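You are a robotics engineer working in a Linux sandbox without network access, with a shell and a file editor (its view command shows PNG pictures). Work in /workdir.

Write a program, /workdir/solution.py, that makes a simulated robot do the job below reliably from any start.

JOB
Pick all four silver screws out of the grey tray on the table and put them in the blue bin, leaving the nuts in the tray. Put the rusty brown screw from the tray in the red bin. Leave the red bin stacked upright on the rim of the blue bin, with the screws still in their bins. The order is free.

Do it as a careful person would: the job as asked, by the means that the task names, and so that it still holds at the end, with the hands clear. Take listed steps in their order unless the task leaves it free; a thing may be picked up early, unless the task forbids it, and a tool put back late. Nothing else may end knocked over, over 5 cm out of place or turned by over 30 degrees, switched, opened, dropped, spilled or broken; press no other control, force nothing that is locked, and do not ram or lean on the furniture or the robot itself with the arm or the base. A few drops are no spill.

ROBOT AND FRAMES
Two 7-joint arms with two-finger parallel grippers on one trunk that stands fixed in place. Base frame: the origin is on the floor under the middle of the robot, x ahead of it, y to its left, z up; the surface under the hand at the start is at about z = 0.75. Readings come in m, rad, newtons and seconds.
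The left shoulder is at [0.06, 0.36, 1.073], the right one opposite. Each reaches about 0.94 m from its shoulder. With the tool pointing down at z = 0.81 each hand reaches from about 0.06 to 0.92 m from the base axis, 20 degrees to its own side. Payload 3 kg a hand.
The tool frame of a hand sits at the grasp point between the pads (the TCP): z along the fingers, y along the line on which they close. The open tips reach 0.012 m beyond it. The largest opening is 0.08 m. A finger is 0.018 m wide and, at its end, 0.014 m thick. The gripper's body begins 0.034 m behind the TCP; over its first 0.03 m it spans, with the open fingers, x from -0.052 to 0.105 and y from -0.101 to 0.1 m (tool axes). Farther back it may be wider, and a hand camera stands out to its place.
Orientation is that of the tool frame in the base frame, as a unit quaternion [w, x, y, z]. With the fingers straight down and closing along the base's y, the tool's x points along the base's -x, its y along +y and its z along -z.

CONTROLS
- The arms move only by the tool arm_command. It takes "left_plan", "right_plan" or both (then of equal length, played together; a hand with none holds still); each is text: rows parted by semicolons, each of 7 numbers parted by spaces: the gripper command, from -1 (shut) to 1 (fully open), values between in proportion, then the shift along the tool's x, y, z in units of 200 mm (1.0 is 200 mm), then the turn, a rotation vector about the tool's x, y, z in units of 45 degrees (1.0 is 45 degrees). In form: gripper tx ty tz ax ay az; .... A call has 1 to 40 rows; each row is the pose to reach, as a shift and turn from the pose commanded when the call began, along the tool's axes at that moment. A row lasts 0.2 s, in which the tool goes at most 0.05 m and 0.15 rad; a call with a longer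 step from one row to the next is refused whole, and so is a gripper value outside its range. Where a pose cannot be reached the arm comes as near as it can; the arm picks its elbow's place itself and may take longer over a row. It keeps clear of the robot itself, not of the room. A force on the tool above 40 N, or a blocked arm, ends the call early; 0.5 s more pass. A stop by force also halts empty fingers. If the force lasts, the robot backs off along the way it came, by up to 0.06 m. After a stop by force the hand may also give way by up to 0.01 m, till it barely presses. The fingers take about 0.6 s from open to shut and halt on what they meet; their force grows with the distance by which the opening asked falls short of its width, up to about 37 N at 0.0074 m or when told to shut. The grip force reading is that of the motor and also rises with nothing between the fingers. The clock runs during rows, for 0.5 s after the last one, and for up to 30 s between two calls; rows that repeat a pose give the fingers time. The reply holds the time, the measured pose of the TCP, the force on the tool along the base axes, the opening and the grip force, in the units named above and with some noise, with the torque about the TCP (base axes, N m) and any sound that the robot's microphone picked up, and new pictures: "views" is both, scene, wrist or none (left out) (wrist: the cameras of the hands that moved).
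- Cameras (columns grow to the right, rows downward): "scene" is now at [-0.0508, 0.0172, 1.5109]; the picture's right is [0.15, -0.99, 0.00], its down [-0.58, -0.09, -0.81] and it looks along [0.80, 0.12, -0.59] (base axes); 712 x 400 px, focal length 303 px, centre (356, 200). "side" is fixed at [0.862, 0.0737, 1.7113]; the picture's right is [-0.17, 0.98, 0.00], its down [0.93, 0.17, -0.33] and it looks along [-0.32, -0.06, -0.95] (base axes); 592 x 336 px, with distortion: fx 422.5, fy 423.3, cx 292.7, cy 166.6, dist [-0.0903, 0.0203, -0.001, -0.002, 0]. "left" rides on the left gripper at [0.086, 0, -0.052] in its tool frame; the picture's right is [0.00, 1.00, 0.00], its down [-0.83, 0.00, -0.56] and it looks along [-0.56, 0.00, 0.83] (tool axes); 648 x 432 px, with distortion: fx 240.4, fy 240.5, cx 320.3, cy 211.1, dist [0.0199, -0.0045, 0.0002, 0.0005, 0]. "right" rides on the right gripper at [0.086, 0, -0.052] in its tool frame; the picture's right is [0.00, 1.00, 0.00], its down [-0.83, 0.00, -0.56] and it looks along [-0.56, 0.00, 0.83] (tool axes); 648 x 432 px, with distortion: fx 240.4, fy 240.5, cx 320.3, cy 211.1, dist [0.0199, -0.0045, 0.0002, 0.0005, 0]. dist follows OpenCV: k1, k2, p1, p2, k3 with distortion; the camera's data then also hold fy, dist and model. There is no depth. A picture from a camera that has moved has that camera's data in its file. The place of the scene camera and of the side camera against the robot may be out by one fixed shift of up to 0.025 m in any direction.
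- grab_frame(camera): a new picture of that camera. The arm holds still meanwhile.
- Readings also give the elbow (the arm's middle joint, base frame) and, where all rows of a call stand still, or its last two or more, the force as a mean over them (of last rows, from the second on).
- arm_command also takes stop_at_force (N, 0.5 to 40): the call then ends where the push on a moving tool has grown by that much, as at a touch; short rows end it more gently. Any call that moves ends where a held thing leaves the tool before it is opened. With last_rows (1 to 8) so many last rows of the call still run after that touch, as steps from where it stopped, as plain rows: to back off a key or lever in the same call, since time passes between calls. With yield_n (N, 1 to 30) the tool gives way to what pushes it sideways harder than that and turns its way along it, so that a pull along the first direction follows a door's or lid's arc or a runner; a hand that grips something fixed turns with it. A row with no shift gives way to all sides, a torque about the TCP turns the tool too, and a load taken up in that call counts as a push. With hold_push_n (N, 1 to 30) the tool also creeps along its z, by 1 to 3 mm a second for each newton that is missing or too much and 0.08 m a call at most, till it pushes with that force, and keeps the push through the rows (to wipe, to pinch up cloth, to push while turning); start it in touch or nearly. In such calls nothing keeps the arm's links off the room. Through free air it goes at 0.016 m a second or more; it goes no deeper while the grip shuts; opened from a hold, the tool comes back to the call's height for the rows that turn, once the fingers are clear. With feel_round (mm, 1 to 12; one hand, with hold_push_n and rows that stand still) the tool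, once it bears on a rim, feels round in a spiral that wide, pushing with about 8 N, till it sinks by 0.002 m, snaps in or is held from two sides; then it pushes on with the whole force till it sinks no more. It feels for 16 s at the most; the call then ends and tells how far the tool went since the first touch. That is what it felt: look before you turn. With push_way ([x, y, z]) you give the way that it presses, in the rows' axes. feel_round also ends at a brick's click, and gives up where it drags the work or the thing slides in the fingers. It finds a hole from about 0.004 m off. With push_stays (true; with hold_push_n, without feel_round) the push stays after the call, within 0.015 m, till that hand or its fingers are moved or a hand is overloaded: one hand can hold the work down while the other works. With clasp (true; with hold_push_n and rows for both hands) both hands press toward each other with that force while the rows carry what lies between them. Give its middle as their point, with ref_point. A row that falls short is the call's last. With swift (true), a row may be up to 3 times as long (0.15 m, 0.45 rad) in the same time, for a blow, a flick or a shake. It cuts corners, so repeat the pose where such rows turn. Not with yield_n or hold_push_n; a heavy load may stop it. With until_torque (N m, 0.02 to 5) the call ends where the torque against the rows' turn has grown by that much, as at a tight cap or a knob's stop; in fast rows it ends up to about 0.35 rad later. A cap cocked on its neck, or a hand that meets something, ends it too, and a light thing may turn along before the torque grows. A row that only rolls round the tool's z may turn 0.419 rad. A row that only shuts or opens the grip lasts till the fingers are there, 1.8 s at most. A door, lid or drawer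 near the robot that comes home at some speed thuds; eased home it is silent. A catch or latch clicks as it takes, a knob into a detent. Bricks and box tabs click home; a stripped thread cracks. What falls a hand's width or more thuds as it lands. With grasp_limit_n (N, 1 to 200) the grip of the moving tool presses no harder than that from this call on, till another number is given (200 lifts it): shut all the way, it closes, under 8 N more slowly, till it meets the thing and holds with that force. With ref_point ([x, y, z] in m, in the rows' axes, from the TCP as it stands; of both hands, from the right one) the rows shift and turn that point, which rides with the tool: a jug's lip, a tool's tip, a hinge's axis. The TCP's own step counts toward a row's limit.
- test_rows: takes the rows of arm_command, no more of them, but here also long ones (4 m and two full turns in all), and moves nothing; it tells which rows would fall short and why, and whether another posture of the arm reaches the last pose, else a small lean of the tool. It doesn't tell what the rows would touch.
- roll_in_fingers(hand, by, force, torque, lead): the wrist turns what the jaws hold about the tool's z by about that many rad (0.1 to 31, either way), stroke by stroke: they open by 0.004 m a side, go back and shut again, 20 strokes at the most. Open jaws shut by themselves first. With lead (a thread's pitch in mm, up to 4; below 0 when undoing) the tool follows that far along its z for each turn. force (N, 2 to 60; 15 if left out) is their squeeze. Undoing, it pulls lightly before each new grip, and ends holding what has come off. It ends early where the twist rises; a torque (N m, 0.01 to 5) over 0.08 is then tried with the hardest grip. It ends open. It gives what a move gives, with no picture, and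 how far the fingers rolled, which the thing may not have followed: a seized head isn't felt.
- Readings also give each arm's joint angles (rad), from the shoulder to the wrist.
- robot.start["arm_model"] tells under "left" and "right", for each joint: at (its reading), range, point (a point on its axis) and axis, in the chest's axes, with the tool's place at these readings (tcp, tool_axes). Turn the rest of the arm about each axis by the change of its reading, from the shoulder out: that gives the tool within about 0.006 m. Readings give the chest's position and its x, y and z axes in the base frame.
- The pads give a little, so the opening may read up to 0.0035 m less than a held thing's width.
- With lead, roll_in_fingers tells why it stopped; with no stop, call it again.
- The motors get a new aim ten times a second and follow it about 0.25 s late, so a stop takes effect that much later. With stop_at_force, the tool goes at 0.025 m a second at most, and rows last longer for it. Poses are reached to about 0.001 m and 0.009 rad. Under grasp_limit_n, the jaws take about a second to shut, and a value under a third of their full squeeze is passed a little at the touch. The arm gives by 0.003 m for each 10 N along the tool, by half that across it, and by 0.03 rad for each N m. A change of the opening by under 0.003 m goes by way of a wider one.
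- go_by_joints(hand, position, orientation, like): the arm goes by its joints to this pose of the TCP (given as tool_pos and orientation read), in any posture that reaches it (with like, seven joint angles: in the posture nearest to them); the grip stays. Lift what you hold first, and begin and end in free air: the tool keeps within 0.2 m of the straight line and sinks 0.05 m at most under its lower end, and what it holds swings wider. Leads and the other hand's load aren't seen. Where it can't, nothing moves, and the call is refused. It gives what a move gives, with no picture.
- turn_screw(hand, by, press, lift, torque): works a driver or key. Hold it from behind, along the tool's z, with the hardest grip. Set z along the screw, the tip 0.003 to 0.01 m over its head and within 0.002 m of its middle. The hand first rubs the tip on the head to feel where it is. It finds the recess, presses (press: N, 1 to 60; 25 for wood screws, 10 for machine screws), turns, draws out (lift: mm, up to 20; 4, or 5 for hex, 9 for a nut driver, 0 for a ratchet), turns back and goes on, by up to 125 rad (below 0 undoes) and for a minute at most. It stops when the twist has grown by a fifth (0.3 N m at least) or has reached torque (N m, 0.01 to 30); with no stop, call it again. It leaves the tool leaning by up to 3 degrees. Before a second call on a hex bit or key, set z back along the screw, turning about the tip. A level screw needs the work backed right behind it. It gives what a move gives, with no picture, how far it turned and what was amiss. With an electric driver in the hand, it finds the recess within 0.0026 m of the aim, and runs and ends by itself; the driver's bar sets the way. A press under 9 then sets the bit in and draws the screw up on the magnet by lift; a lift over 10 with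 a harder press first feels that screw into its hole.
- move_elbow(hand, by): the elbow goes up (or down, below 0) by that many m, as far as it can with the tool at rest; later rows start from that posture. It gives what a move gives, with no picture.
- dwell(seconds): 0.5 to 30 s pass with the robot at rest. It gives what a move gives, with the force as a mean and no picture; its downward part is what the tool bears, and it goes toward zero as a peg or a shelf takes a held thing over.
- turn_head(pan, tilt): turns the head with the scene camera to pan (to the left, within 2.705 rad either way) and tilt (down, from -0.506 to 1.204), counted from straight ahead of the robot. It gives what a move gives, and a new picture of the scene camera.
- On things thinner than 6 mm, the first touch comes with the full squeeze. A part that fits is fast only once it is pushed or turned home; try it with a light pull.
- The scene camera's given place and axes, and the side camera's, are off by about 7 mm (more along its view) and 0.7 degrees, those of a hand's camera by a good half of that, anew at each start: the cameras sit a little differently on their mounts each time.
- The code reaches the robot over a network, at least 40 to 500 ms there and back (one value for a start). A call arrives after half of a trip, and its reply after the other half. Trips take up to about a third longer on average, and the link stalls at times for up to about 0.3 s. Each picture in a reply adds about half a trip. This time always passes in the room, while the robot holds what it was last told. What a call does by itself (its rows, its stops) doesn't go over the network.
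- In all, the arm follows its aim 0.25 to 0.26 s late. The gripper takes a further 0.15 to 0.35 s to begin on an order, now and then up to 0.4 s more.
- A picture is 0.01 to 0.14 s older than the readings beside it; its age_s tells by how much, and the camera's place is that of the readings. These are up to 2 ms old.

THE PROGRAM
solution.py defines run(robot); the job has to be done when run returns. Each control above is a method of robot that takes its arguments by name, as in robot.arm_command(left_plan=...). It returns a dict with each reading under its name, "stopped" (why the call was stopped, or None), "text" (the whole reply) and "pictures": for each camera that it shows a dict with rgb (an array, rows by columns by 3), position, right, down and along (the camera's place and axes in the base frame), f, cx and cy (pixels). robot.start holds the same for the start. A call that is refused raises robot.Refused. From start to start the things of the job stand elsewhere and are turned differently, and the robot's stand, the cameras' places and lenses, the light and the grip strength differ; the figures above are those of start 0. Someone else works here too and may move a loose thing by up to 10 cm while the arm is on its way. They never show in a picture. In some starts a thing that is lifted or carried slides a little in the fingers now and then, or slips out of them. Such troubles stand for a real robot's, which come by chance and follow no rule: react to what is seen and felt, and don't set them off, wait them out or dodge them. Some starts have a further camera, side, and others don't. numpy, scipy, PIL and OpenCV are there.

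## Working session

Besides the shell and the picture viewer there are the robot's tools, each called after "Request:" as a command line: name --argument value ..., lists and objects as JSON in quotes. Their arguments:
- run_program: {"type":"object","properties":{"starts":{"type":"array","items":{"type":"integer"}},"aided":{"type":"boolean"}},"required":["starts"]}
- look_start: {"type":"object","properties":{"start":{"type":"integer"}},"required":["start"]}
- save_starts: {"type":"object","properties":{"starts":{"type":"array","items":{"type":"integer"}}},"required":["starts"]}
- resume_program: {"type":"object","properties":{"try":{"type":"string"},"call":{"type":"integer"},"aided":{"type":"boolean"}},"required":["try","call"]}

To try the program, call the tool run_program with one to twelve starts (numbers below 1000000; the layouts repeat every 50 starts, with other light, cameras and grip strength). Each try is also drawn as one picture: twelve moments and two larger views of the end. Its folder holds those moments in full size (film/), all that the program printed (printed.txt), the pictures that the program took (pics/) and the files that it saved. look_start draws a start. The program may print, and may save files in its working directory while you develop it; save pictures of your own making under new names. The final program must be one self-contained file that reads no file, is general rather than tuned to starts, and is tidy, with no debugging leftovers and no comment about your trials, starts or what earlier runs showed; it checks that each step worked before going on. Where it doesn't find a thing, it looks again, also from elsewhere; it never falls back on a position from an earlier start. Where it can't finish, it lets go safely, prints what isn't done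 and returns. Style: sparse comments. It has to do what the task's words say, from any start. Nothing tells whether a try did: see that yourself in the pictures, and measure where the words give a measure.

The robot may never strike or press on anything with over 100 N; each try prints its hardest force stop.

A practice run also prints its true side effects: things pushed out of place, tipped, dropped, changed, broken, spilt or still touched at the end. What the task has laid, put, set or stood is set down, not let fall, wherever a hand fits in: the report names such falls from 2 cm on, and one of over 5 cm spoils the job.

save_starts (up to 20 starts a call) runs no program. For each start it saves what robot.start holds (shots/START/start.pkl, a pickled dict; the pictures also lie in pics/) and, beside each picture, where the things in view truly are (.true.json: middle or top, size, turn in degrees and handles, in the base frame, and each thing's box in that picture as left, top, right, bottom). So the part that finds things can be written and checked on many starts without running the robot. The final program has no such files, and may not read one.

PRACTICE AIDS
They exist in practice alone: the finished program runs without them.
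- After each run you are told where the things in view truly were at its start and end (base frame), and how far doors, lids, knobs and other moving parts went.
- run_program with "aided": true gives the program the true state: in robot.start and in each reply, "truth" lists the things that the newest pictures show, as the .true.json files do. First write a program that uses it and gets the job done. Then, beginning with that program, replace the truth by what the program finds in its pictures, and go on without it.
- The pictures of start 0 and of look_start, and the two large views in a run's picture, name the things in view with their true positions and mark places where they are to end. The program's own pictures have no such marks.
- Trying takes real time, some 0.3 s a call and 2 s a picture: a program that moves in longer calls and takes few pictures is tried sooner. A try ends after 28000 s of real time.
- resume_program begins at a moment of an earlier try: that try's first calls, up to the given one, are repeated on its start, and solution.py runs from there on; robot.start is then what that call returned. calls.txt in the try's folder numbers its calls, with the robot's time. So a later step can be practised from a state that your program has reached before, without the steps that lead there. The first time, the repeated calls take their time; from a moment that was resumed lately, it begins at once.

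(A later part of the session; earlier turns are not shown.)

View /workdir/runs/022_start5/film.png

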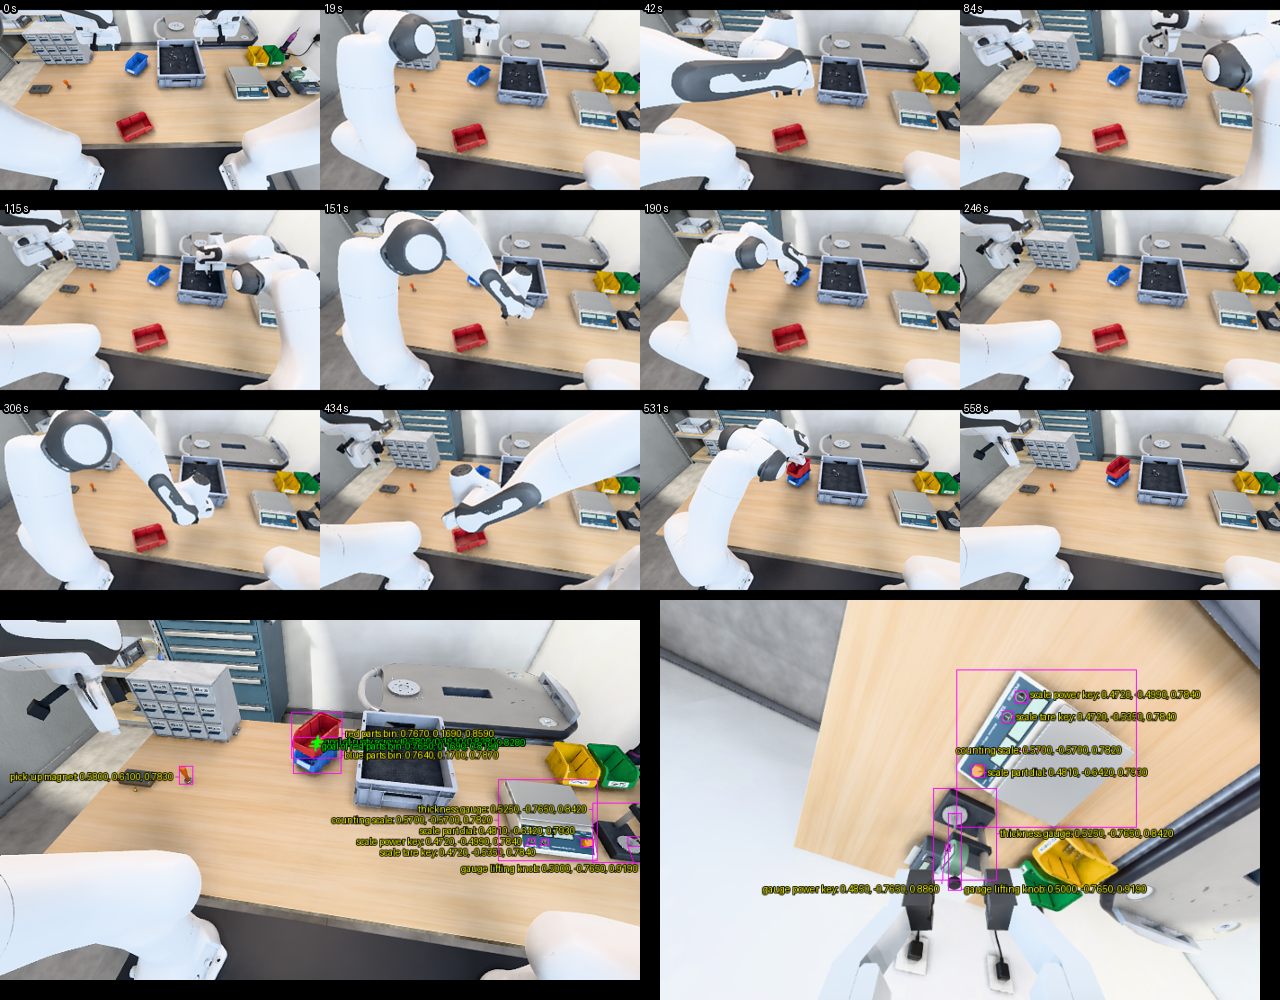

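```bash
cd /workdir && wc -l src/* dev/wrap.py && cat src/a_head.py src/b_vision.py
```

```text
  160 src/a_head.py
  309 src/b_vision.py
  112 src/c_parts.py
  241 src/d_motion.py
  458 src/e_job.py
  160 dev/wrap.py
 1440 total
"""Sort the screws from the tray into the two bins and stack the red bin on the blue one."""
import functools
import itertools

import cv2
import numpy as np
from scipy.optimize import least_squares
from scipy.spatial.transform import Rotation

MM = 0.001
DEG = np.pi / 180
X, Y, UP = np.eye(3)
DOWN = np.diag([-1.0, 1.0, -1.0])
TABLE = 0.75
TALL = TABLE + 0.27

TRAY_OUTER = np.array([199, 149]) * MM
TRAY_INNER = np.array([183, 134]) * MM
TRAY_RIM, FOAM = 118.5 * MM, 64 * MM

# A bin's frame: x toward its low front, z up from the middle of its footprint.
BIN_FRONT = [(48, 75), (53, 72.7), (60, 68.7), (65.6, 63), (71, 55), (75.5, 46), (83.3, 30)]
BIN_RIM, BIN_LEDGE, BIN_FLOOR = 75 * MM, 69.5 * MM, 3 * MM
BIN_FOOT = 47.5 * MM


class Trouble(Exception):
    """A step did not work; the caller may try again."""


# ---------------------------------------------------------------- geometry

def turn(vector):
    return Rotation.from_rotvec(vector).as_matrix()


def about(axis, angle):
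    return turn(np.multiply.outer(angle, axis))


def rotation_vector(R):
    return Rotation.from_matrix(R).as_rotvec()


def wrap(angle):
    return (angle + np.pi) % (2 * np.pi) - np.pi


def norm(vector):
    return np.linalg.norm(vector, axis=-1)


def grid(*axes):
    return np.array(list(itertools.product(*axes)), float)


def span(limit, step):
    return np.arange(-limit, limit + step / 2, step)


class Pose:
    """One pose, or an array of them."""

    def __init__(self, p, R):
        self.p, self.R = np.array(p, float), np.array(R, float)

    def __getitem__(self, index):
        return Pose(self.p[index], self.R[index])

    def __matmul__(self, other):
        return Pose(self.p + (self.R @ other.p[..., None])[..., 0], self.R @ other.R)

    def apply(self, points):
        turned = points @ np.swapaxes(self.R, -1, -2)
        return turned + (self.p if self.p.ndim < 2 or np.ndim(points) < 2 else self.p[:, None])

    def local(self, points):
        return (points - self.p) @ self.R

    def inverse(self):
        return Pose(-self.R.T @ self.p, self.R.T)

    def shifted(self, shift):
        return Pose(self.p + shift, self.R)

    def nudged(self, step):
        """Shifted by step[:3] and turned by step[3:] in its own axes."""
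        step = np.asarray(step, float)
        return self @ Pose(step[..., :3], turn(step[..., 3:]))

    def step_to(self, other):
        return np.concatenate([self.local(other.p), rotation_vector(self.R.T @ other.R)], axis=-1)


def line(start, end, pace=0.035):
    step = start.step_to(end)
    count = int(max(norm(step[:3]), norm(step[3:]) * 0.27) / pace) + 1
    return [start.nudged(step * (k + 1) / count) for k in range(count)]


def likeness(poses, pose):
    return np.exp(-(norm(poses.p - pose.p) / 0.05) ** 2 - 6 * (3 - (poses.R * pose.R).sum(axis=(-1, -2))))


def prism(outline, axis, low, high):
    return np.vstack([np.insert(np.array(outline, float), axis, end, axis=1) for end in (low, high)])


def bin_pieces():
    """Convex pieces that together give a bin's outline."""
    corner = [(-73.5 - 11.5 * np.sin(a), 39.5 + 11.5 * np.cos(a)) for a in np.linspace(0, np.pi / 2, 5)]
    edge = [[a, b, (b[0] - 4, b[1] - 3), (a[0] - 4, a[1] - 3)] for a, b in zip(BIN_FRONT, BIN_FRONT[1:])]
    cheek = [(u - 1, z - 1) for u, z in BIN_FRONT[:-1]] + [(76, 36), (40, 39.5), (40, 68)]
    pieces = [prism([(u, s * v) for u, v in corner + [(-70, 51)] for s in (1, -1)], 2, 68, 75),
              prism([(-75, 0), (52, 0), (81.5, 28), (72, 46), (-75, 46)], 1, -41, 41),
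              prism([(-78, 0), (-70, 0), (-70, 68), (-78, 68)], 1, -38, 38),
              np.vstack([prism(edge[-1], 1, -51, 51), prism([(85, 21.5), (80, 21.5)], 1, -43, 43)])]
    for s in (1, -1):
        pieces += [prism([(-74, 68), (-74, 75), (48, 75), (48, 68)], 1, s * 38, s * 51),
                   prism([(-75, 0), (45, 0), (45, 68), (-75, 68)], 1, s * 38, s * 41),
                   prism(cheek, 1, s * 38, s * 48.4)]
        pieces += [prism(quad, 1, s * 44, s * 51) for quad in edge[:-1]]
        pieces += [prism([(u - 10.5, s * 40), (u - 4, s * 47.8), (u + 4, s * 47.8), (u + 10.5, s * 40)], 2, 0, 68)
                   for u in (-62, -12, 38)]
    return [piece * MM for piece in pieces]


def rod(*rings):
    """Corners of a body of revolution about x, from (place, radius) pairs in mm."""
    return np.array([(x, r * np.cos(a), r * np.sin(a)) for x, r in rings for a in np.arange(12) * 30 * DEG]) * MM


def frame(x, y, behind):
    """Points round a rectangle that lies `behind` mm behind the TCP."""
    xs, ys = (np.linspace(low, high, int(np.ceil((high - low) / 8)) + 1) for low, high in (x, y))
    return np.vstack([grid(xs, y, [-behind]), grid(x, ys[1:-1], [-behind])]) * MM


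def fingers(opening):
    pad = opening / 2 / MM
    one = np.vstack([frame((-9, 9), (pad, pad + 14), -12), frame((-10, 10), (pad, pad + 17), 4),
                     frame((-11, 11), (pad, pad + 26), 18), frame((-11, 11), (pad, pad + 26), 34)])
    return [one, one * [1, -1, 1]]


def attitudes(yaw, pitch=0.0, roll=0.0):
    """The tool pointing down, rolled about its x, pitched, then yawed."""
    return about(UP, yaw) @ about(Y, pitch) @ about(X, roll) @ DOWN


HAND = np.vstack([frame((-17, 17), (-95, 95), 34), frame((-23, 23), (-101, 101), 41),
                  frame((-32, 32), (-101, 101), 72), frame((-52, -20), (-20, 20), 44.5),
                  frame((45, 65), (-10, 10), 72), *(frame((70, 104), (-20, 20), z) for z in (49, 57, 65, 75)),
                  rod((-110, 50), (-170, 55), (-230, 60))[:, ::-1]])
CAMERA = np.array([86, 0, -52]) * MM
TIP = 12 * MM
EMPTY, SCREW_OPENING, BIN_OPENING = 2.5 * MM, 22 * MM, 32 * MM
NOTHING = np.zeros((0, 3))
YAWS = np.arange(0, 360, 15) * DEG


# ---------------------------------------------------------------- pictures

def disc(radius):
    return cv2.getStructuringElement(cv2.MORPH_ELLIPSE, (2 * radius + 1, 2 * radius + 1))


def morph(mask, operation, radius):
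    return cv2.morphologyEx(mask.astype(np.uint8), operation, disc(radius)) > 0


def sample(image, pixels, outside=0.0):
    flat = np.asarray(pixels, np.float32).reshape(-1, 2)
    padded = np.resize(flat, (len(flat) // 1024 + 1, 1024, 2))
    values = cv2.remap(image.astype(np.float32), padded, None, cv2.INTER_LINEAR,
                       borderMode=cv2.BORDER_CONSTANT, borderValue=outside)
    return values.ravel()[:len(flat)].reshape(np.shape(pixels)[:-1])


def blobs(mask, least):
    _, labels, stats, _ = cv2.connectedComponentsWithStats(mask.astype(np.uint8))
    order = 1 + np.argsort(-stats[1:, cv2.CC_STAT_AREA])
    return [labels == k for k in order if stats[k, cv2.CC_STAT_AREA] >= least]


def centroid(mask):
    moments = cv2.moments(mask.astype(np.uint8))
    return np.array([moments["m10"], moments["m01"]]) / moments["m00"]


def fill(size, outlines):
    mask = np.zeros(size, np.uint8)
    for pixels in outlines:
        cv2.fillConvexPoly(mask, cv2.convexHull(np.round(pixels * 16).astype(np.int32)), 1, shift=4)
    return mask > 0


def on_bench(point):
    return 0.1 < point[0] < 1.1 and abs(point[1]) < 0.8


class View:
    """A picture with its camera. `mount` corrects the camera's pose; `cover` lists pieces that block the view."""

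    def __init__(self, picture, mount=np.zeros(6), cover=()):
        self.rgb = picture["rgb"].astype(np.float32)
        self.light = 255 * (self.rgb / 255) ** 1.6
        axes = np.column_stack([picture[key] for key in ("right", "down", "along")])
        self.pose = Pose(picture["position"], turn(rotation_vector(axes))).nudged(mount)
        self.focal = np.array([picture["f"], picture.get("fy", picture["f"])])
        self.centre = np.array([picture["cx"], picture["cy"]])
        self.dist = np.array(picture.get("dist", np.zeros(5)), float)
        self.covered = morph(self.draw(cover), cv2.MORPH_DILATE, 4)

    def project(self, points):
        q = self.pose.local(points)
        x, y = np.moveaxis(q[..., :2] / np.maximum(q[..., 2:], 1e-3), -1, 0)
        k1, k2, p1, p2, k3 = self.dist
        r2 = np.minimum(x * x + y * y, 3.5)
        gain = 1 + r2 * (k1 + r2 * (k2 + r2 * k3))
        bent = np.stack([x * gain + 2 * p1 * x * y + p2 * (r2 + 2 * x * x),
                         y * gain + 2 * p2 * x * y + p1 * (r2 + 2 * y * y)], -1)
        return np.clip(bent, -60, 60) * self.focal + self.centre

    def on_level(self, pixels, z):
        flat = ((np.array(pixels, float) - self.centre) / self.focal).reshape(-1, 1, 2)
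        flat = cv2.undistortPoints(flat, np.eye(3), self.dist).reshape(-1, 2)
        rays = np.column_stack([flat, np.ones(len(flat))]) @ self.pose.R.T
        return self.pose.p + rays * ((z - self.pose.p[2]) / np.minimum(rays[:, 2:], -1e-3))

    def draw(self, pieces):
        return fill(self.rgb.shape[:2], [self.project(piece) for piece in pieces if len(piece)])

    def shows(self, points):
        return sample(self.covered, self.project(points), 1) == 0

    def wood(self):
        r, g, b = np.moveaxis(cv2.GaussianBlur(self.rgb, (0, 0), 1.0), -1, 0)
        warmth, yellowness = (r - b) / (r + 10), (g - b) / np.maximum(r - b, 1)
        woody = (yellowness > 0.3) & (yellowness < 1.1) & (warmth > 0.1) & ~self.covered
        if woody.mean() < 0.05:
            return np.zeros_like(woody)
        usual = np.median(warmth[woody])
        return woody & (warmth > 0.6 * usual) & (warmth < usual + 0.3)


class Shape:
    """Something whose pose is found by laying its outline on edges in the pictures.

    Subclasses give `tone`, an image that falls across the outline, and `lines`, the outline's
    straight pieces as (start, end, outward direction)."""

    lines, play = (), 0.0

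    def outline(self, view, pose):
        """Points on the outline, in the shape's frame, with their outward normals in the picture."""
        points, normals = [], []
        for start, end, outward in self.lines:
            spots = np.linspace(start, end, 20)
            pixels = view.project(pose.apply(spots))
            across = np.gradient(pixels, axis=0)[:, ::-1] * [1, -1]
            side = np.sign((across * (view.project(pose.apply(spots + outward * MM)) - pixels)).sum(axis=1))
            points.append(spots)
            normals.append(across * (side / (norm(across) + 1e-9))[:, None])
        points, normals = np.vstack(points), np.vstack(normals)
        seen = view.shows(pose.apply(points))
        return points[seen], normals[seen]

    def leaves(self, view, line):
        return 1

    def align(self, view, pose, steps, width):
        """The best of the poses that lie the given steps away."""
        points, normals = self.outline(view, pose)
        if len(points) < 12:
            return pose
        tone = cv2.GaussianBlur(self.tone(view), (0, 0), width / 2)
        poses = pose.nudged(steps)
        pixels = view.project(poses.apply(points))
        fall = sample(tone, pixels - width * normals, np.nan) - sample(tone, pixels + width * normals, np.nan)
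        return poses[np.tanh(np.nan_to_num(fall) / tone.std()).sum(axis=1).argmax()]

    def edges(self, view, pose, reach):
        """Outline points, their normals and the pixel of the edge near each; NaN where there is none."""
        points, normals = self.outline(view, pose)
        if not len(points):
            return points, normals, normals
        pixels = view.project(pose.apply(points))
        steps = span(reach + 2, 0.5)
        line = pixels[:, None] + steps[:, None] * normals[:, None]
        profile = sample(self.tone(view), line, np.nan)
        fall = np.nan_to_num(profile[:, :-2] - profile[:, 2:])
        score = (fall * self.leaves(view, line))[:, 3:-3]
        window = score.argmax(axis=1)[:, None] + np.arange(7)
        weight = np.take_along_axis(fall, window, axis=1)
        weight = np.maximum(weight - 0.4 * weight[:, 3:4], 1e-6)
        offset = (weight * steps[1:-1][window]).sum(axis=1) / weight.sum(axis=1)
        offset[score.max(axis=1) < 3] = np.nan
        return points, normals, pixels + offset[:, None] * normals

    def refine(self, views, start, slack, reaches=(10, 5, 3, 3)):
        """Best pose near `start`, and the share of the outline that lies on edges there.

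        `slack` says how far off `start` may be in each of its six directions."""
        x = np.zeros(6)

        def gaps(x):
            pose = start.nudged(x * slack)
            return np.concatenate([((view.project(pose.apply(points)) - seen) * normals).sum(axis=1)
                                   / np.hypot(1, self.play * view.focal[0] / norm(pose.apply(points) - view.pose.p))
                                   for view, points, normals, seen in found])

        for reach in reaches:
            found = [(view, *self.edges(view, start.nudged(x * slack), reach)) for view in views]
            if np.isfinite(gaps(x)).sum() < 15:
                return start, 0.0
            x = least_squares(lambda x: np.append(np.nan_to_num(gaps(x)), x * 0.5), x, loss="soft_l1",
                              f_scale=max(reach / 8, 0.5), x_scale="jac", max_nfev=15).x
        return start.nudged(x * slack), np.mean(np.abs(gaps(x)) < 1.5)


class Pads(Shape):
    """The seams between the dark pads and the light fingers; they show how a hand camera sits."""

    SEAMS = np.array([[(7.6, 10.2, 8), (7.6, 10.2, -3)], [(6, 9.7, -4.4), (-8, 9.7, -4.4)]]) * MM

    def tone(self, view):
        return -view.light.mean(axis=2)

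    def mount(self, picture, tool, opening):
        view = View(picture)
        to_camera = view.pose.inverse() @ tool
        self.lines = [(*to_camera.apply((seam + Y * opening / 2) * [1, s, 1]), to_camera.R @ Y * s)
                      for seam in self.SEAMS for s in (1, -1)]
        shifts = span(12 * MM, 1.5 * MM)
        rough = self.align(view, view.pose, grid(shifts, shifts, shifts, [0], [0], [0]), 2.5)
        pose, share = self.refine([view], rough, np.repeat([0.01, 0.004], 3), (5, 3, 3))
        return pose.step_to(view.pose), share


class Box(Shape):
    """A container on the table. `patch` is the part of a picture that has its colour."""

    FLAT, FREE = np.array([0.02, 0.02, 0, 0, 0, 0.1]), np.repeat([0.02, 0.1], 3)
    pose, play = None, 0.7 * MM

    def placed(self, pose=None):
        return [(pose or self.pose).apply(piece) for piece in self.pieces]

    def guesses(self, view):
        """Poses at which the box covers a patch of its colour, best first."""
        level, ranked = TABLE + self.patch_level, []
        for blob in blobs(self.patch(view) & ~view.covered, 150)[:4]:
            middle = view.on_level(centroid(blob), level)[0]
            for yaw in self.yaws if on_bench(middle) else ():
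                pose = Pose([*middle[:2], TABLE], about(UP, yaw))
                for _ in range(4):
                    shape = self.shape(view, pose) & ~view.covered
                    if shape.any():
                        pose = pose.shifted(middle - view.on_level(centroid(shape), level)[0])
                ranked.append(((shape & blob).sum() / (shape | blob).sum(), pose))
        best = []
        for overlap, pose in sorted(ranked, key=lambda item: -item[0]):
            if overlap > 0.5 and all(np.trace(pose.R.T @ other.R) < 2.5 for other in best):
                best.append(pose)
        return best[:3]

    def fit(self, views, guess):
        shifts = span(20 * MM, 4 * MM)
        rough = self.align(views[-1], guess, grid(shifts, shifts, [0], [0], [0], span(6 * DEG, 2 * DEG)), 4)
        return self.refine(views, rough, self.FLAT)

    def find(self, views, hint):
        """Best pose and its share, starting from the hint and, if need be, from what the last view shows."""
        fits = [self.fit(views, hint)]
        if fits[0][1] < 0.9 or self.pose is None:
            fits += [self.fit(views, guess) for guess in self.guesses(views[-1])]
        return max(fits, key=lambda fit: fit[1])

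    def covers(self, points, margin=0.0):
        return (np.abs(self.pose.local(points)[..., :2]) < self.half + margin).all(axis=-1)


class Bin(Box):
    pieces = bin_pieces()
    yaws = np.arange(0, 360, 10) * DEG
    half, top = np.array([85, 51]) * MM, BIN_RIM
    patch_level, distance = 45 * MM, 0.2

    def __init__(self, colour):
        self.colour, self.name = colour, colour + " bin"

    def relief(self, u, v):
        wall = np.interp(u, *np.transpose(BIN_FRONT) * MM)
        floor = np.interp(u, np.array([45, 70, 71, 76, 85]) * MM, np.array([3, 22, 46, 46, 28]) * MM)
        return np.where((np.abs(v) > 39 * MM) | (u < -75 * MM), wall, floor)

    def cloud(self):
        """Points on the footprint and round the rim."""
        rim = frame((-85, 85), (-51, 51), 0)
        rim[:, 2] = np.interp(rim[:, 0], *np.transpose(BIN_FRONT) * MM)
        return np.vstack([grid(span(85, 8.5), span(51, 8.5), [0]) * MM, rim])

    def tone(self, view):
        return view.light @ np.float32([1, -1.3, 0] if self.colour == "red" else [-1, 0, 1])

    def hue(self, view):
        r, g, b = np.moveaxis(view.rgb, -1, 0)
        if self.colour == "red":
            return (r - g > 0.36 * r + 4) & (g - b < 0.22 * (r - b)) & (r - b > 25)
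        return (b - r > 0.25 * b + 10) & (b - g > 0.4 * (b - r)) & (b - g > 25)

    def patch(self, view):
        return morph(self.hue(view), cv2.MORPH_CLOSE, 2)

    def shape(self, view, pose):
        return view.draw(self.placed(pose))

    def leaves(self, view, line):
        """Where the line leaves the bin's colour; for a wall that looks pale, where it comes onto the wood."""
        colour, pale = (np.pad(inside[:, :-10] - inside[:, 10:], ((0, 0), (4, 4)), "edge") > 0.5
                        for inside in (sample(self.hue(view), line), sample(~view.wood, line)))
        return np.where(colour.any(axis=1, keepdims=True), colour, pale)

    def outline(self, view, pose):
        points, normals = [np.zeros((0, 3))], [np.zeros((0, 2))]
        for piece in self.pieces:
            pixels = view.project(pose.apply(piece))
            ring = cv2.convexHull(pixels.astype(np.float32), returnPoints=False).ravel()
            for i, j in zip(ring, np.roll(ring, -1)):
                side = pixels[j] - pixels[i]
                count = min(int(norm(side) / 3), 60)
                if count:
                    points.append(np.linspace(piece[i], piece[j], 2 * count + 1)[1::2])
                    normals.append(np.tile([side[1], -side[0]] / norm(side), (count, 1)))
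        points, normals = np.vstack(points), np.vstack(normals)
        pixels, shape = view.project(pose.apply(points)), self.shape(view, pose)
        keep = (sample(shape, pixels + 2.2 * normals) < 0.3) & (sample(shape, pixels - 2 * normals) > 0.7)
        keep &= view.shows(pose.apply(points))
        return points[keep], normals[keep]


class Tray(Box):
    name = "tray"
    pieces = [prism(grid(*np.outer(TRAY_OUTER, [-1, 1])), 2, 0, TRAY_RIM)]
    lines = [(np.append(half * (out + 0.88 * along), TRAY_RIM), np.append(half * (out - 0.88 * along), TRAY_RIM),
              np.append(side * out, 0))
             for half, side in ((TRAY_OUTER, 1), (TRAY_INNER, -1))
             for out, along in (np.eye(2), -np.eye(2), np.eye(2)[::-1], -np.eye(2)[::-1])]
    yaws = np.arange(-90, 90, 10) * DEG
    half, top = TRAY_OUTER, TRAY_RIM
    patch_level, distance = FOAM, 0.25

    def relief(self, u, v):
        return np.where((np.abs(u) < TRAY_INNER[0]) & (np.abs(v) < TRAY_INNER[1]), FOAM, TRAY_RIM)

    def tone(self, view):
        return view.light[..., 2]

    def patch(self, view):
        grey = cv2.medianBlur(view.rgb.max(axis=2).astype(np.uint8), 5)
        return morph(grey < 0.45 * np.percentile(grey, 85), cv2.MORPH_OPEN, 4)

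    def shape(self, view, pose, inset=0.0):
        """Where the foam shows: both it and the tray's opening are in the line of sight."""
        corners = grid(*np.outer(TRAY_INNER - inset, [-1, 1]))
        foam, mouth = (view.draw([pose.apply(prism(corners, 2, z, z))]) for z in (FOAM, TRAY_RIM))
        return foam & mouth
```

```bash
cd /workdir && cat src/c_parts.py src/d_motion.py
```

```text
# ---------------------------------------------------------------- screws and nuts

class Part:
    """A nut or a screw on a level surface; its x axis points to a screw's head."""

    SCREW = [rod((-12, 3), (8.5, 3)), rod((8.5, 5.6), (9.5, 5.6), (12, 2.5))]
    NUT, HOLE = [rod((-2.5, 5.4), (2.5, 5.4))], rod((1.5, 2.3))
    REST = {"lying": (-7.5 * DEG, 4.5 * MM), "standing": (90 * DEG, 12 * MM), "nut": (-90 * DEG, 2.5 * MM)}
    # A nut's outline fits a screw up to this share as well as the screw's own does.
    NUTLIKE = {"lying": 0.55, "standing": 0.88}

    def __init__(self, form, yaw, spot, score=0.0, colour=None):
        self.form, self.yaw, self.spot, self.score, self.colour = form, yaw, spot, score, colour
        pitch, height = self.REST[form]
        self.pose = Pose(spot + UP * height, about(UP, yaw) @ about(Y, pitch))
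        self.pieces = [self.pose.apply(piece) for piece in (self.NUT if form == "nut" else self.SCREW)]
        self.axis = self.pose.apply(np.outer(span(9 * MM, 3 * MM) * (form != "nut"), X))

    def gap(self, other):
        return norm(self.axis[:, None, :2] - other.axis[:, :2]).min()

    def template(self, view):
        """The part's picture, with mean 0 and spread 1 over a window round it, and that window's weights."""
        centre = view.project(self.spot)
        pixel = norm(view.project(self.spot + view.pose.R[:, 0] * MM) - centre)
        half = int(np.clip(32 * pixel, 8, 120))

        def draw(pieces):
            return fill((6 * half + 3,) * 2, [(view.project(piece) - centre + half) * 3 + 1 for piece in pieces])

        inside = draw(self.pieces)
        near = cv2.distanceTransform((~inside).astype(np.uint8), cv2.DIST_L2, 3) < 9 * pixel
        if self.form == "nut":
            inside &= ~draw([self.pose.apply(self.HOLE)])
        inside, near = (cv2.resize(np.float32(mask), (2 * half + 1,) * 2, interpolation=cv2.INTER_AREA)
                        for mask in (inside, near))
        shape, near = cv2.GaussianBlur(inside, (0, 0), 0.8), near / near.sum()
        shape -= (shape * near).sum()
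        return shape / np.sqrt((shape ** 2 * near).sum() + 1e-6), near

    def match(self, view, evidence, spots):
        """The correlation of the evidence with the part's picture, were the part at each of the spots."""
        shape, near = self.template(view)
        pixels, half = view.project(spots), len(shape) // 2
        low = np.clip(pixels.min(axis=0) - half - 2, 0, np.array(evidence.shape[::-1]) - 2).astype(int)
        high = np.maximum(pixels.max(axis=0) + half + 3, low + 2).astype(int)
        window = evidence[low[1]:high[1], low[0]:high[0]]
        fit, mean, power = (sample(cv2.filter2D(image, -1, kernel, borderType=cv2.BORDER_CONSTANT), pixels - low)
                            for image, kernel in ((window, shape * near), (window, near), (window ** 2, near)))
        return fit / np.sqrt(power - mean ** 2 + 0.01)


FORMS = [("nut", 0.0), ("standing", 0.0)] + [("lying", yaw) for yaw in np.arange(0, 360, 10) * DEG]
LIKELY, SURE = 0.48, 0.57


def on_foam(spot):
    return spot[2] > TABLE + FOAM / 2


def standing_out(view, foam):
    """For each colour of screw, how clearly each pixel differs that way from the surface round it."""
    ground = cv2.medianBlur(view.rgb.astype(np.uint8), 45).astype(np.float32)
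    r, g, b = np.moveaxis(np.log((cv2.GaussianBlur(view.rgb, (0, 0), 0.6) + 15) / (ground + 15)), -1, 0)
    silver = (np.minimum(g, b + 0.2) - 0.1) / 0.7 if foam else (b - r) / 0.45
    return {"silver": np.clip(silver, 0, 1), "rusty": np.clip((r - g) / (0.6 if foam else 0.35), 0, 1)}


def distinct(parts, gap):
    kept = []
    for part in sorted(parts, key=lambda part: -part.score):
        if all(part.gap(other) > gap for other in kept):
            kept.append(part)
    return kept


def candidates(views, evidence, spots, shown, forms, colour):
    """Every form, at each place where it fits the evidence fairly well."""
    hints = np.array([sample(cv2.GaussianBlur(image, (0, 0), 1.5), view.project(spots + UP * 3 * MM))
                      for view, image in zip(views, evidence)])
    enough = shown.sum(axis=0) >= min(2, len(views))
    seeds = enough & ((hints * shown).sum(axis=0) > 0.35 * shown.sum(axis=0))
    for blob in blobs(morph(morph(seeds, cv2.MORPH_OPEN, 1), cv2.MORPH_DILATE, 5) & enough, 30)[:25]:
        near, weight = spots[blob], shown[:, blob]
        for form, yaw in forms:
            model = Part(form, yaw, near.mean(axis=0))
            score = sum(model.match(view, image, near) * seen
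                        for view, image, seen in zip(views, evidence, weight) if seen.any()) / weight.sum(axis=0)
            while score.max() > (0.3 if form == "nut" else LIKELY):
                best = score.argmax()
                yield Part(form, yaw, near[best], score[best], colour)
                score[norm(near - near[best]) < 8 * MM] = 0


def find_parts(views, masks, middle, radius, forms):
    """The parts on the level of `middle`, clearest first. The masks tell where each view shows that level."""
    axis = span(radius, MM)
    spots = middle + np.stack(np.meshgrid(axis, axis, [0]), axis=-1)[:, :, 0]
    shown = np.array([sample(mask, view.project(spots)) > 0.9 for view, mask in zip(views, masks)])
    images, found = [standing_out(view, on_foam(middle)) for view in views], []
    for colour in ("silver", "rusty"):
        evidence = [image[colour] * mask for image, mask in zip(images, masks)]
        found += candidates(views, evidence, spots, shown, forms, colour)
    nuts = distinct([part for part in found if part.form == "nut" and part.colour == "silver"], 8 * MM)
    screws = distinct([part for part in found if part.form != "nut"], 6 * MM)
    for screw in screws:
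        rival = max((nut.score for nut in nuts if nut.gap(screw) < 5 * MM), default=0)
        screw.score -= 2.5 * max(rival - Part.NUTLIKE[screw.form] * screw.score, 0)
    screws = distinct([screw for screw in screws if screw.score > LIKELY], 6 * MM)
    return screws + [nut for nut in nuts if all(nut.gap(screw) > 7 * MM for screw in screws)]


# ---------------------------------------------------------------- room and arms

class Ground:
    """Heights over the table: the boxes, the small parts, and whatever has not been seen to be free."""

    CORNER, CELL, SIZE, COARSE = np.array([-0.1, -0.88]), 2 * MM, (640, 880), 4

    def __init__(self):
        index = np.moveaxis(np.indices(self.SIZE), 0, -1)
        self.cells = np.dstack([self.CORNER + (index + 0.5) * self.CELL, np.full(self.SIZE, TABLE)])
        self.coarse = self.cells[self.COARSE // 2::self.COARSE, self.COARSE // 2::self.COARSE]
        self.unknown = np.where(self.coarse[..., 0] < 0.2, TABLE, TALL)
        self.build([], [])

    def carve(self, view, boxes):
        """A ray that reaches the wood, or a known box, has crossed free air."""
        free = view.wood
        boxes = sorted(boxes, key=lambda box: box.pose.p[2] + box.top)
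        for z in np.arange(TABLE, TALL, 0.015):
            while boxes and boxes[0].pose.p[2] + boxes[0].top <= z + MM:
                free = free | (view.draw(boxes.pop(0).placed()) & ~view.covered)
            sure = morph(morph(free, cv2.MORPH_CLOSE, 2), cv2.MORPH_ERODE, 2)
            higher = self.unknown > z
            seen = sample(sure, view.project(self.coarse[higher] + UP * (z - TABLE))) > 0.9
            self.unknown[higher] = np.where(seen, z, self.unknown[higher])

    def lose(self, box):
        """The box may now be anywhere near its last place."""
        near = box.covers(self.coarse, 0.1)
        self.unknown[near] = np.maximum(self.unknown[near], box.pose.p[2] + box.top)
        box.pose = None

    def build(self, boxes, parts):
        for box in boxes:
            self.unknown[box.covers(self.coarse, 6 * MM)] = TABLE
        for part in parts:
            self.unknown[norm(self.coarse - part.spot) < 0.03] = TABLE
        height = np.kron(cv2.dilate(self.unknown, disc(1)), np.ones((self.COARSE, self.COARSE)))
        for box in boxes:
            under = box.covers(self.cells)
            u, v, _ = box.pose.local(self.cells[under]).T
            top = box.pose.apply(np.column_stack([u, v, box.relief(u, v)]))[:, 2]
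            height[under] = np.maximum(height[under], top)
        height = cv2.dilate(height, disc(1))
        for part in parts:
            points = np.vstack(part.pieces)
            under = fill(self.SIZE, [((points[:, :2] - self.CORNER) / self.CELL - 0.5)[:, ::-1]])
            height[under] = np.maximum(height[under], points[:, 2].max())
        self.tight, self.wide = (cv2.dilate(height.astype(np.float32), disc(cells)) for cells in (1, 8))

    def at(self, points, wide=False):
        i, j = (np.clip((points[..., k] - self.CORNER[k]) / self.CELL, 0, self.SIZE[k] - 1).astype(int) for k in (0, 1))
        return (self.wide if wide else self.tight)[i, j]

    def clearance(self, poses, cloud, wide=False):
        """How far each pose can sink before a point of the cloud touches."""
        gaps = [np.zeros(0)]
        for first in range(0, len(poses.p), 1000):
            points = poses[first:first + 1000].apply(cloud)
            gaps.append((points[..., 2] - self.at(points, wide)).min(axis=1))
        return np.concatenate(gaps)


class Arm:
    WRIST_BEHIND, WRIST_ASIDE, LENGTH, ROOMY = 0.207, 0.088, 0.714, 0.4
    SLOW = 14 * MM

    def __init__(self, robot, side, ground):
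        self.robot, self.side, self.ground = robot, side, ground
        self.sign = 1 if side == "left" else -1
        model = robot.start["arm_model"][side]
        self.shoulder = np.add(robot.start["chest position"], model["point"][0])
        self.spin_range = model["range"][6]
        self.read(robot.start)
        self.aim, self.grip = self.tool, self.opening
        self.load, self.rest = NOTHING, None
        self.mount = np.zeros(6)
        self.blocked = []

    def read(self, reply):
        w, x, y, z = reply[self.side + "_orientation"]
        self.tool = Pose(reply[self.side + "_tool_pos"], Rotation.from_quat([x, y, z, w]).as_matrix())
        self.opening = reply[self.side + "_opening"]

    def picture(self):
        return self.robot.grab_frame(camera=self.side)["pictures"][self.side]

    def calibrate(self):
        for _ in range(3):
            mount, share = Pads().mount(self.picture(), self.tool, self.opening)
            if share > 0.8:
                self.mount = mount
                return
        raise Trouble(f"the {self.side} camera does not show the finger pads")

    def view(self):
        own = fingers(self.opening) + [grid((-30, 18), (-100, 100), (-34, -36)) * MM, self.load]
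        return View(self.picture(), self.mount, [self.tool.apply(piece) for piece in own])

    def cloud(self, opening=None):
        return np.vstack([HAND, self.load] + fingers(max(self.grip, self.opening) if opening is None else opening))

    def chart(self, poses):
        """The wrist's bearing and distance from the shoulder, the tool's height and lean, the last joint's angle."""
        pointing = poses.R[..., 2]
        axis = np.cross(-UP, pointing)
        lean = axis * (np.arccos(np.clip(-pointing[..., 2], -1, 1)) / np.maximum(norm(axis), 1e-9))[..., None]
        flat = turn(-lean) @ poses.R @ DOWN
        wrist = poses.p - self.WRIST_BEHIND * pointing - self.shoulder
        bearing, middle = np.arctan2(wrist[..., 1], wrist[..., 0]), np.mean(self.spin_range)
        spin = middle + wrap(self.sign * (np.arctan2(flat[..., 1, 0], flat[..., 0, 0]) - bearing) - middle)
        return np.stack([bearing, norm(wrist[..., :2]), poses.p[..., 2], lean[..., 0], lean[..., 1], spin], axis=-1)

    def unchart(self, way):
        bearing, radius, height, *lean, spin = way.T
        R = turn(np.column_stack([*lean, 0 * spin])) @ attitudes(bearing + self.sign * spin)
        p = self.shoulder + about(UP, bearing) @ X * radius[:, None] + self.WRIST_BEHIND * R[..., 2]
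        return Pose(np.column_stack([p[:, :2], height]), R)

    def strain(self, poses):
        """A cost for coming near the arm's limits or a pose that it has failed at; infinite beyond the limits."""
        pointing = poses.R[..., 2]
        wrist = poses.p - self.WRIST_BEHIND * pointing - self.shoulder
        along = (wrist * pointing).sum(axis=-1)
        spare = self.LENGTH - np.hypot(along, norm(np.cross(wrist, pointing)) - self.WRIST_ASIDE)
        spin = self.chart(poses)[..., 5]
        spare_spin = np.minimum(spin - self.spin_range[0], self.spin_range[1] - spin) - 0.15
        cost = 3 * np.exp(-np.abs(spare) / 0.008) + 3 * np.exp(-np.abs(spare_spin) / 0.3)
        cost += (np.maximum(self.ROOMY - norm(wrist), 0) / 0.04) ** 2
        cost += sum(5 * likeness(poses, pose) for pose in self.blocked)
        return np.where((spare > 0) & (spare_spin > 0), cost, np.inf)

    def effort(self, poses):
        return self.strain(poses) + 0.2 * np.abs(self.chart(poses)[..., 5] - self.chart(self.aim)[5])

    def route(self, start, goal, margin=0.02):
        """A way round the shoulder that keeps the hand and its load above the ground."""
        ends = self.chart(start), self.chart(goal)
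        count = 3 * int(max(np.abs(ends[1] - ends[0]) / [0.04, 0.025, 1, 0.11, 0.11, 0.11]) + 1)
        way, steps = np.linspace(*ends, count + 1), np.arange(count + 1)
        outward = np.minimum(ends[0][1] + 0.01 * steps, ends[1][1] + 0.01 * steps[::-1])
        way[:, 1] = np.maximum(way[:, 1], np.minimum(outward, self.ROOMY))
        needed = way[:, 2] - self.ground.clearance(self.unchart(way), self.cloud(), wide=True) + margin
        apart = np.abs(np.subtract.outer(steps, steps))
        way[:, 2] = np.maximum(way[:, 2], (needed - 0.01 * np.maximum(apart - 3, 0)).max(axis=1))
        corners = [start, *self.unchart(way[::3]), goal]
        return [pose for a, b in zip(corners, corners[1:]) for pose in line(a, b)]

    def plan(self, poses):
        steps = np.array([self.aim.step_to(pose) for pose in poses])
        for before, step in zip(steps[:, 3:], steps[1:, 3:]):
            if norm(step - before) > np.pi:
                step *= 1 - 2 * np.pi / norm(step)
        grip = np.clip(self.grip / 0.04 - 1, -1, 1)
        rows = (" ".join(f"{n:.5f}" for n in (grip, *step)) for step in steps / np.repeat([0.2, 45 * DEG], 3))
        return {self.side + "_plan": ";".join(rows)}

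    def reaches(self, goal, height):
        poses = self.route(self.aim, goal.shifted(UP * height)) + [goal]
        thinned = poses[::-1][::len(poses) // 40 + 1][::-1]
        return "fall short" not in self.robot.test_rows(**self.plan(thinned))["text"]

    def follow(self, poses, **options):
        """Go through the poses; tells whether something stopped the arm on the way."""
        for first in range(0, len(poses), 40):
            rows = poses[first:first + 40]
            reply = self.robot.arm_command(**self.plan(rows), **options)
            self.read(reply)
            error, way = rows[-1].step_to(self.tool), norm(rows[-1].p - self.aim.p)
            short = norm(error[:3]) > 5 * MM + 0.015 * way or norm(error[3:]) > 0.04
            self.aim = self.tool if short or reply["stopped"] else rows[-1].nudged(error * (way + 0.07) / (way + 0.2))
            if self.rest and self.opening < EMPTY:
                raise Trouble("the load slipped out of the fingers")
            if "as much as was asked" in (reply["stopped"] or ""):
                return True
            if short or reply["stopped"]:
                self.blocked.append(poses[-1])
                raise Trouble(f"the {self.side} arm did not get to its goal")
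        return False

    def feel(self, goal, force=2.5):
        """Go straight toward the goal, slowly at the end; tells whether the hand touched something first.

        A touch well short of the goal counts only if it comes twice."""
        for _ in range(2):
            way = goal.p - self.aim.p
            near = goal.shifted(-way * self.SLOW / norm(way)) if norm(way) > self.SLOW else self.aim
            touched = self.follow(line(self.aim, near) + line(near, goal, MM), stop_at_force=force)
            if norm(goal.p - self.aim.p) < self.SLOW:
                break
        return touched

    def rise(self, height):
        self.follow(line(self.aim, self.aim.shifted(UP * height)))

    def set_grip(self, opening, force=200):
        self.grip = opening
        for _ in range(3):
            reply = self.robot.arm_command(**self.plan([self.aim] * 4), grasp_limit_n=force)
            self.read(reply)
            if not reply["stopped"]:
                break
            self.aim = self.tool

    def shut(self):
        """Close gently, so that the thing can slide to the middle, then squeeze."""
        self.set_grip(0, 7)
        self.set_grip(0)

    def freeing(self):
        return max(SCREW_OPENING, self.opening + 9 * MM)

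    def release(self, opening, height):
        self.load, self.rest = NOTHING, None
        self.set_grip(opening)
        self.rise(height)

    def hover(self, goals, cost, height=0.0, later=()):
        """Go to `height` over the cheapest goal whose later poses are in reach too; returns that goal's index."""
        self.read(self.robot.move_elbow(hand=self.side, by=0.3))
        cost = np.array(cost, float)
        for _ in range(min(np.isfinite(cost).sum(), 20)):
            best = cost.argmin()
            for poses, above in ((goals, height), *later):
                if not self.reaches(poses[best], above):
                    self.blocked.append(poses[best])
                    cost += 5 * likeness(poses, poses[best])
                    cost[best] = np.inf
                    break
            else:
                self.follow(self.route(self.aim, goals[best].shifted(UP * height)))
                return best
        raise Trouble(f"the {self.side} arm cannot get there")

    def park(self):
        home = self.shoulder + [0.33, 0.2 * self.sign, 0.05]
        if norm(home - self.aim.p) > 0.01:
            poses = Pose(np.tile(home, (len(YAWS), 1)), attitudes(YAWS))
            self.hover(poses, self.effort(poses))
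```

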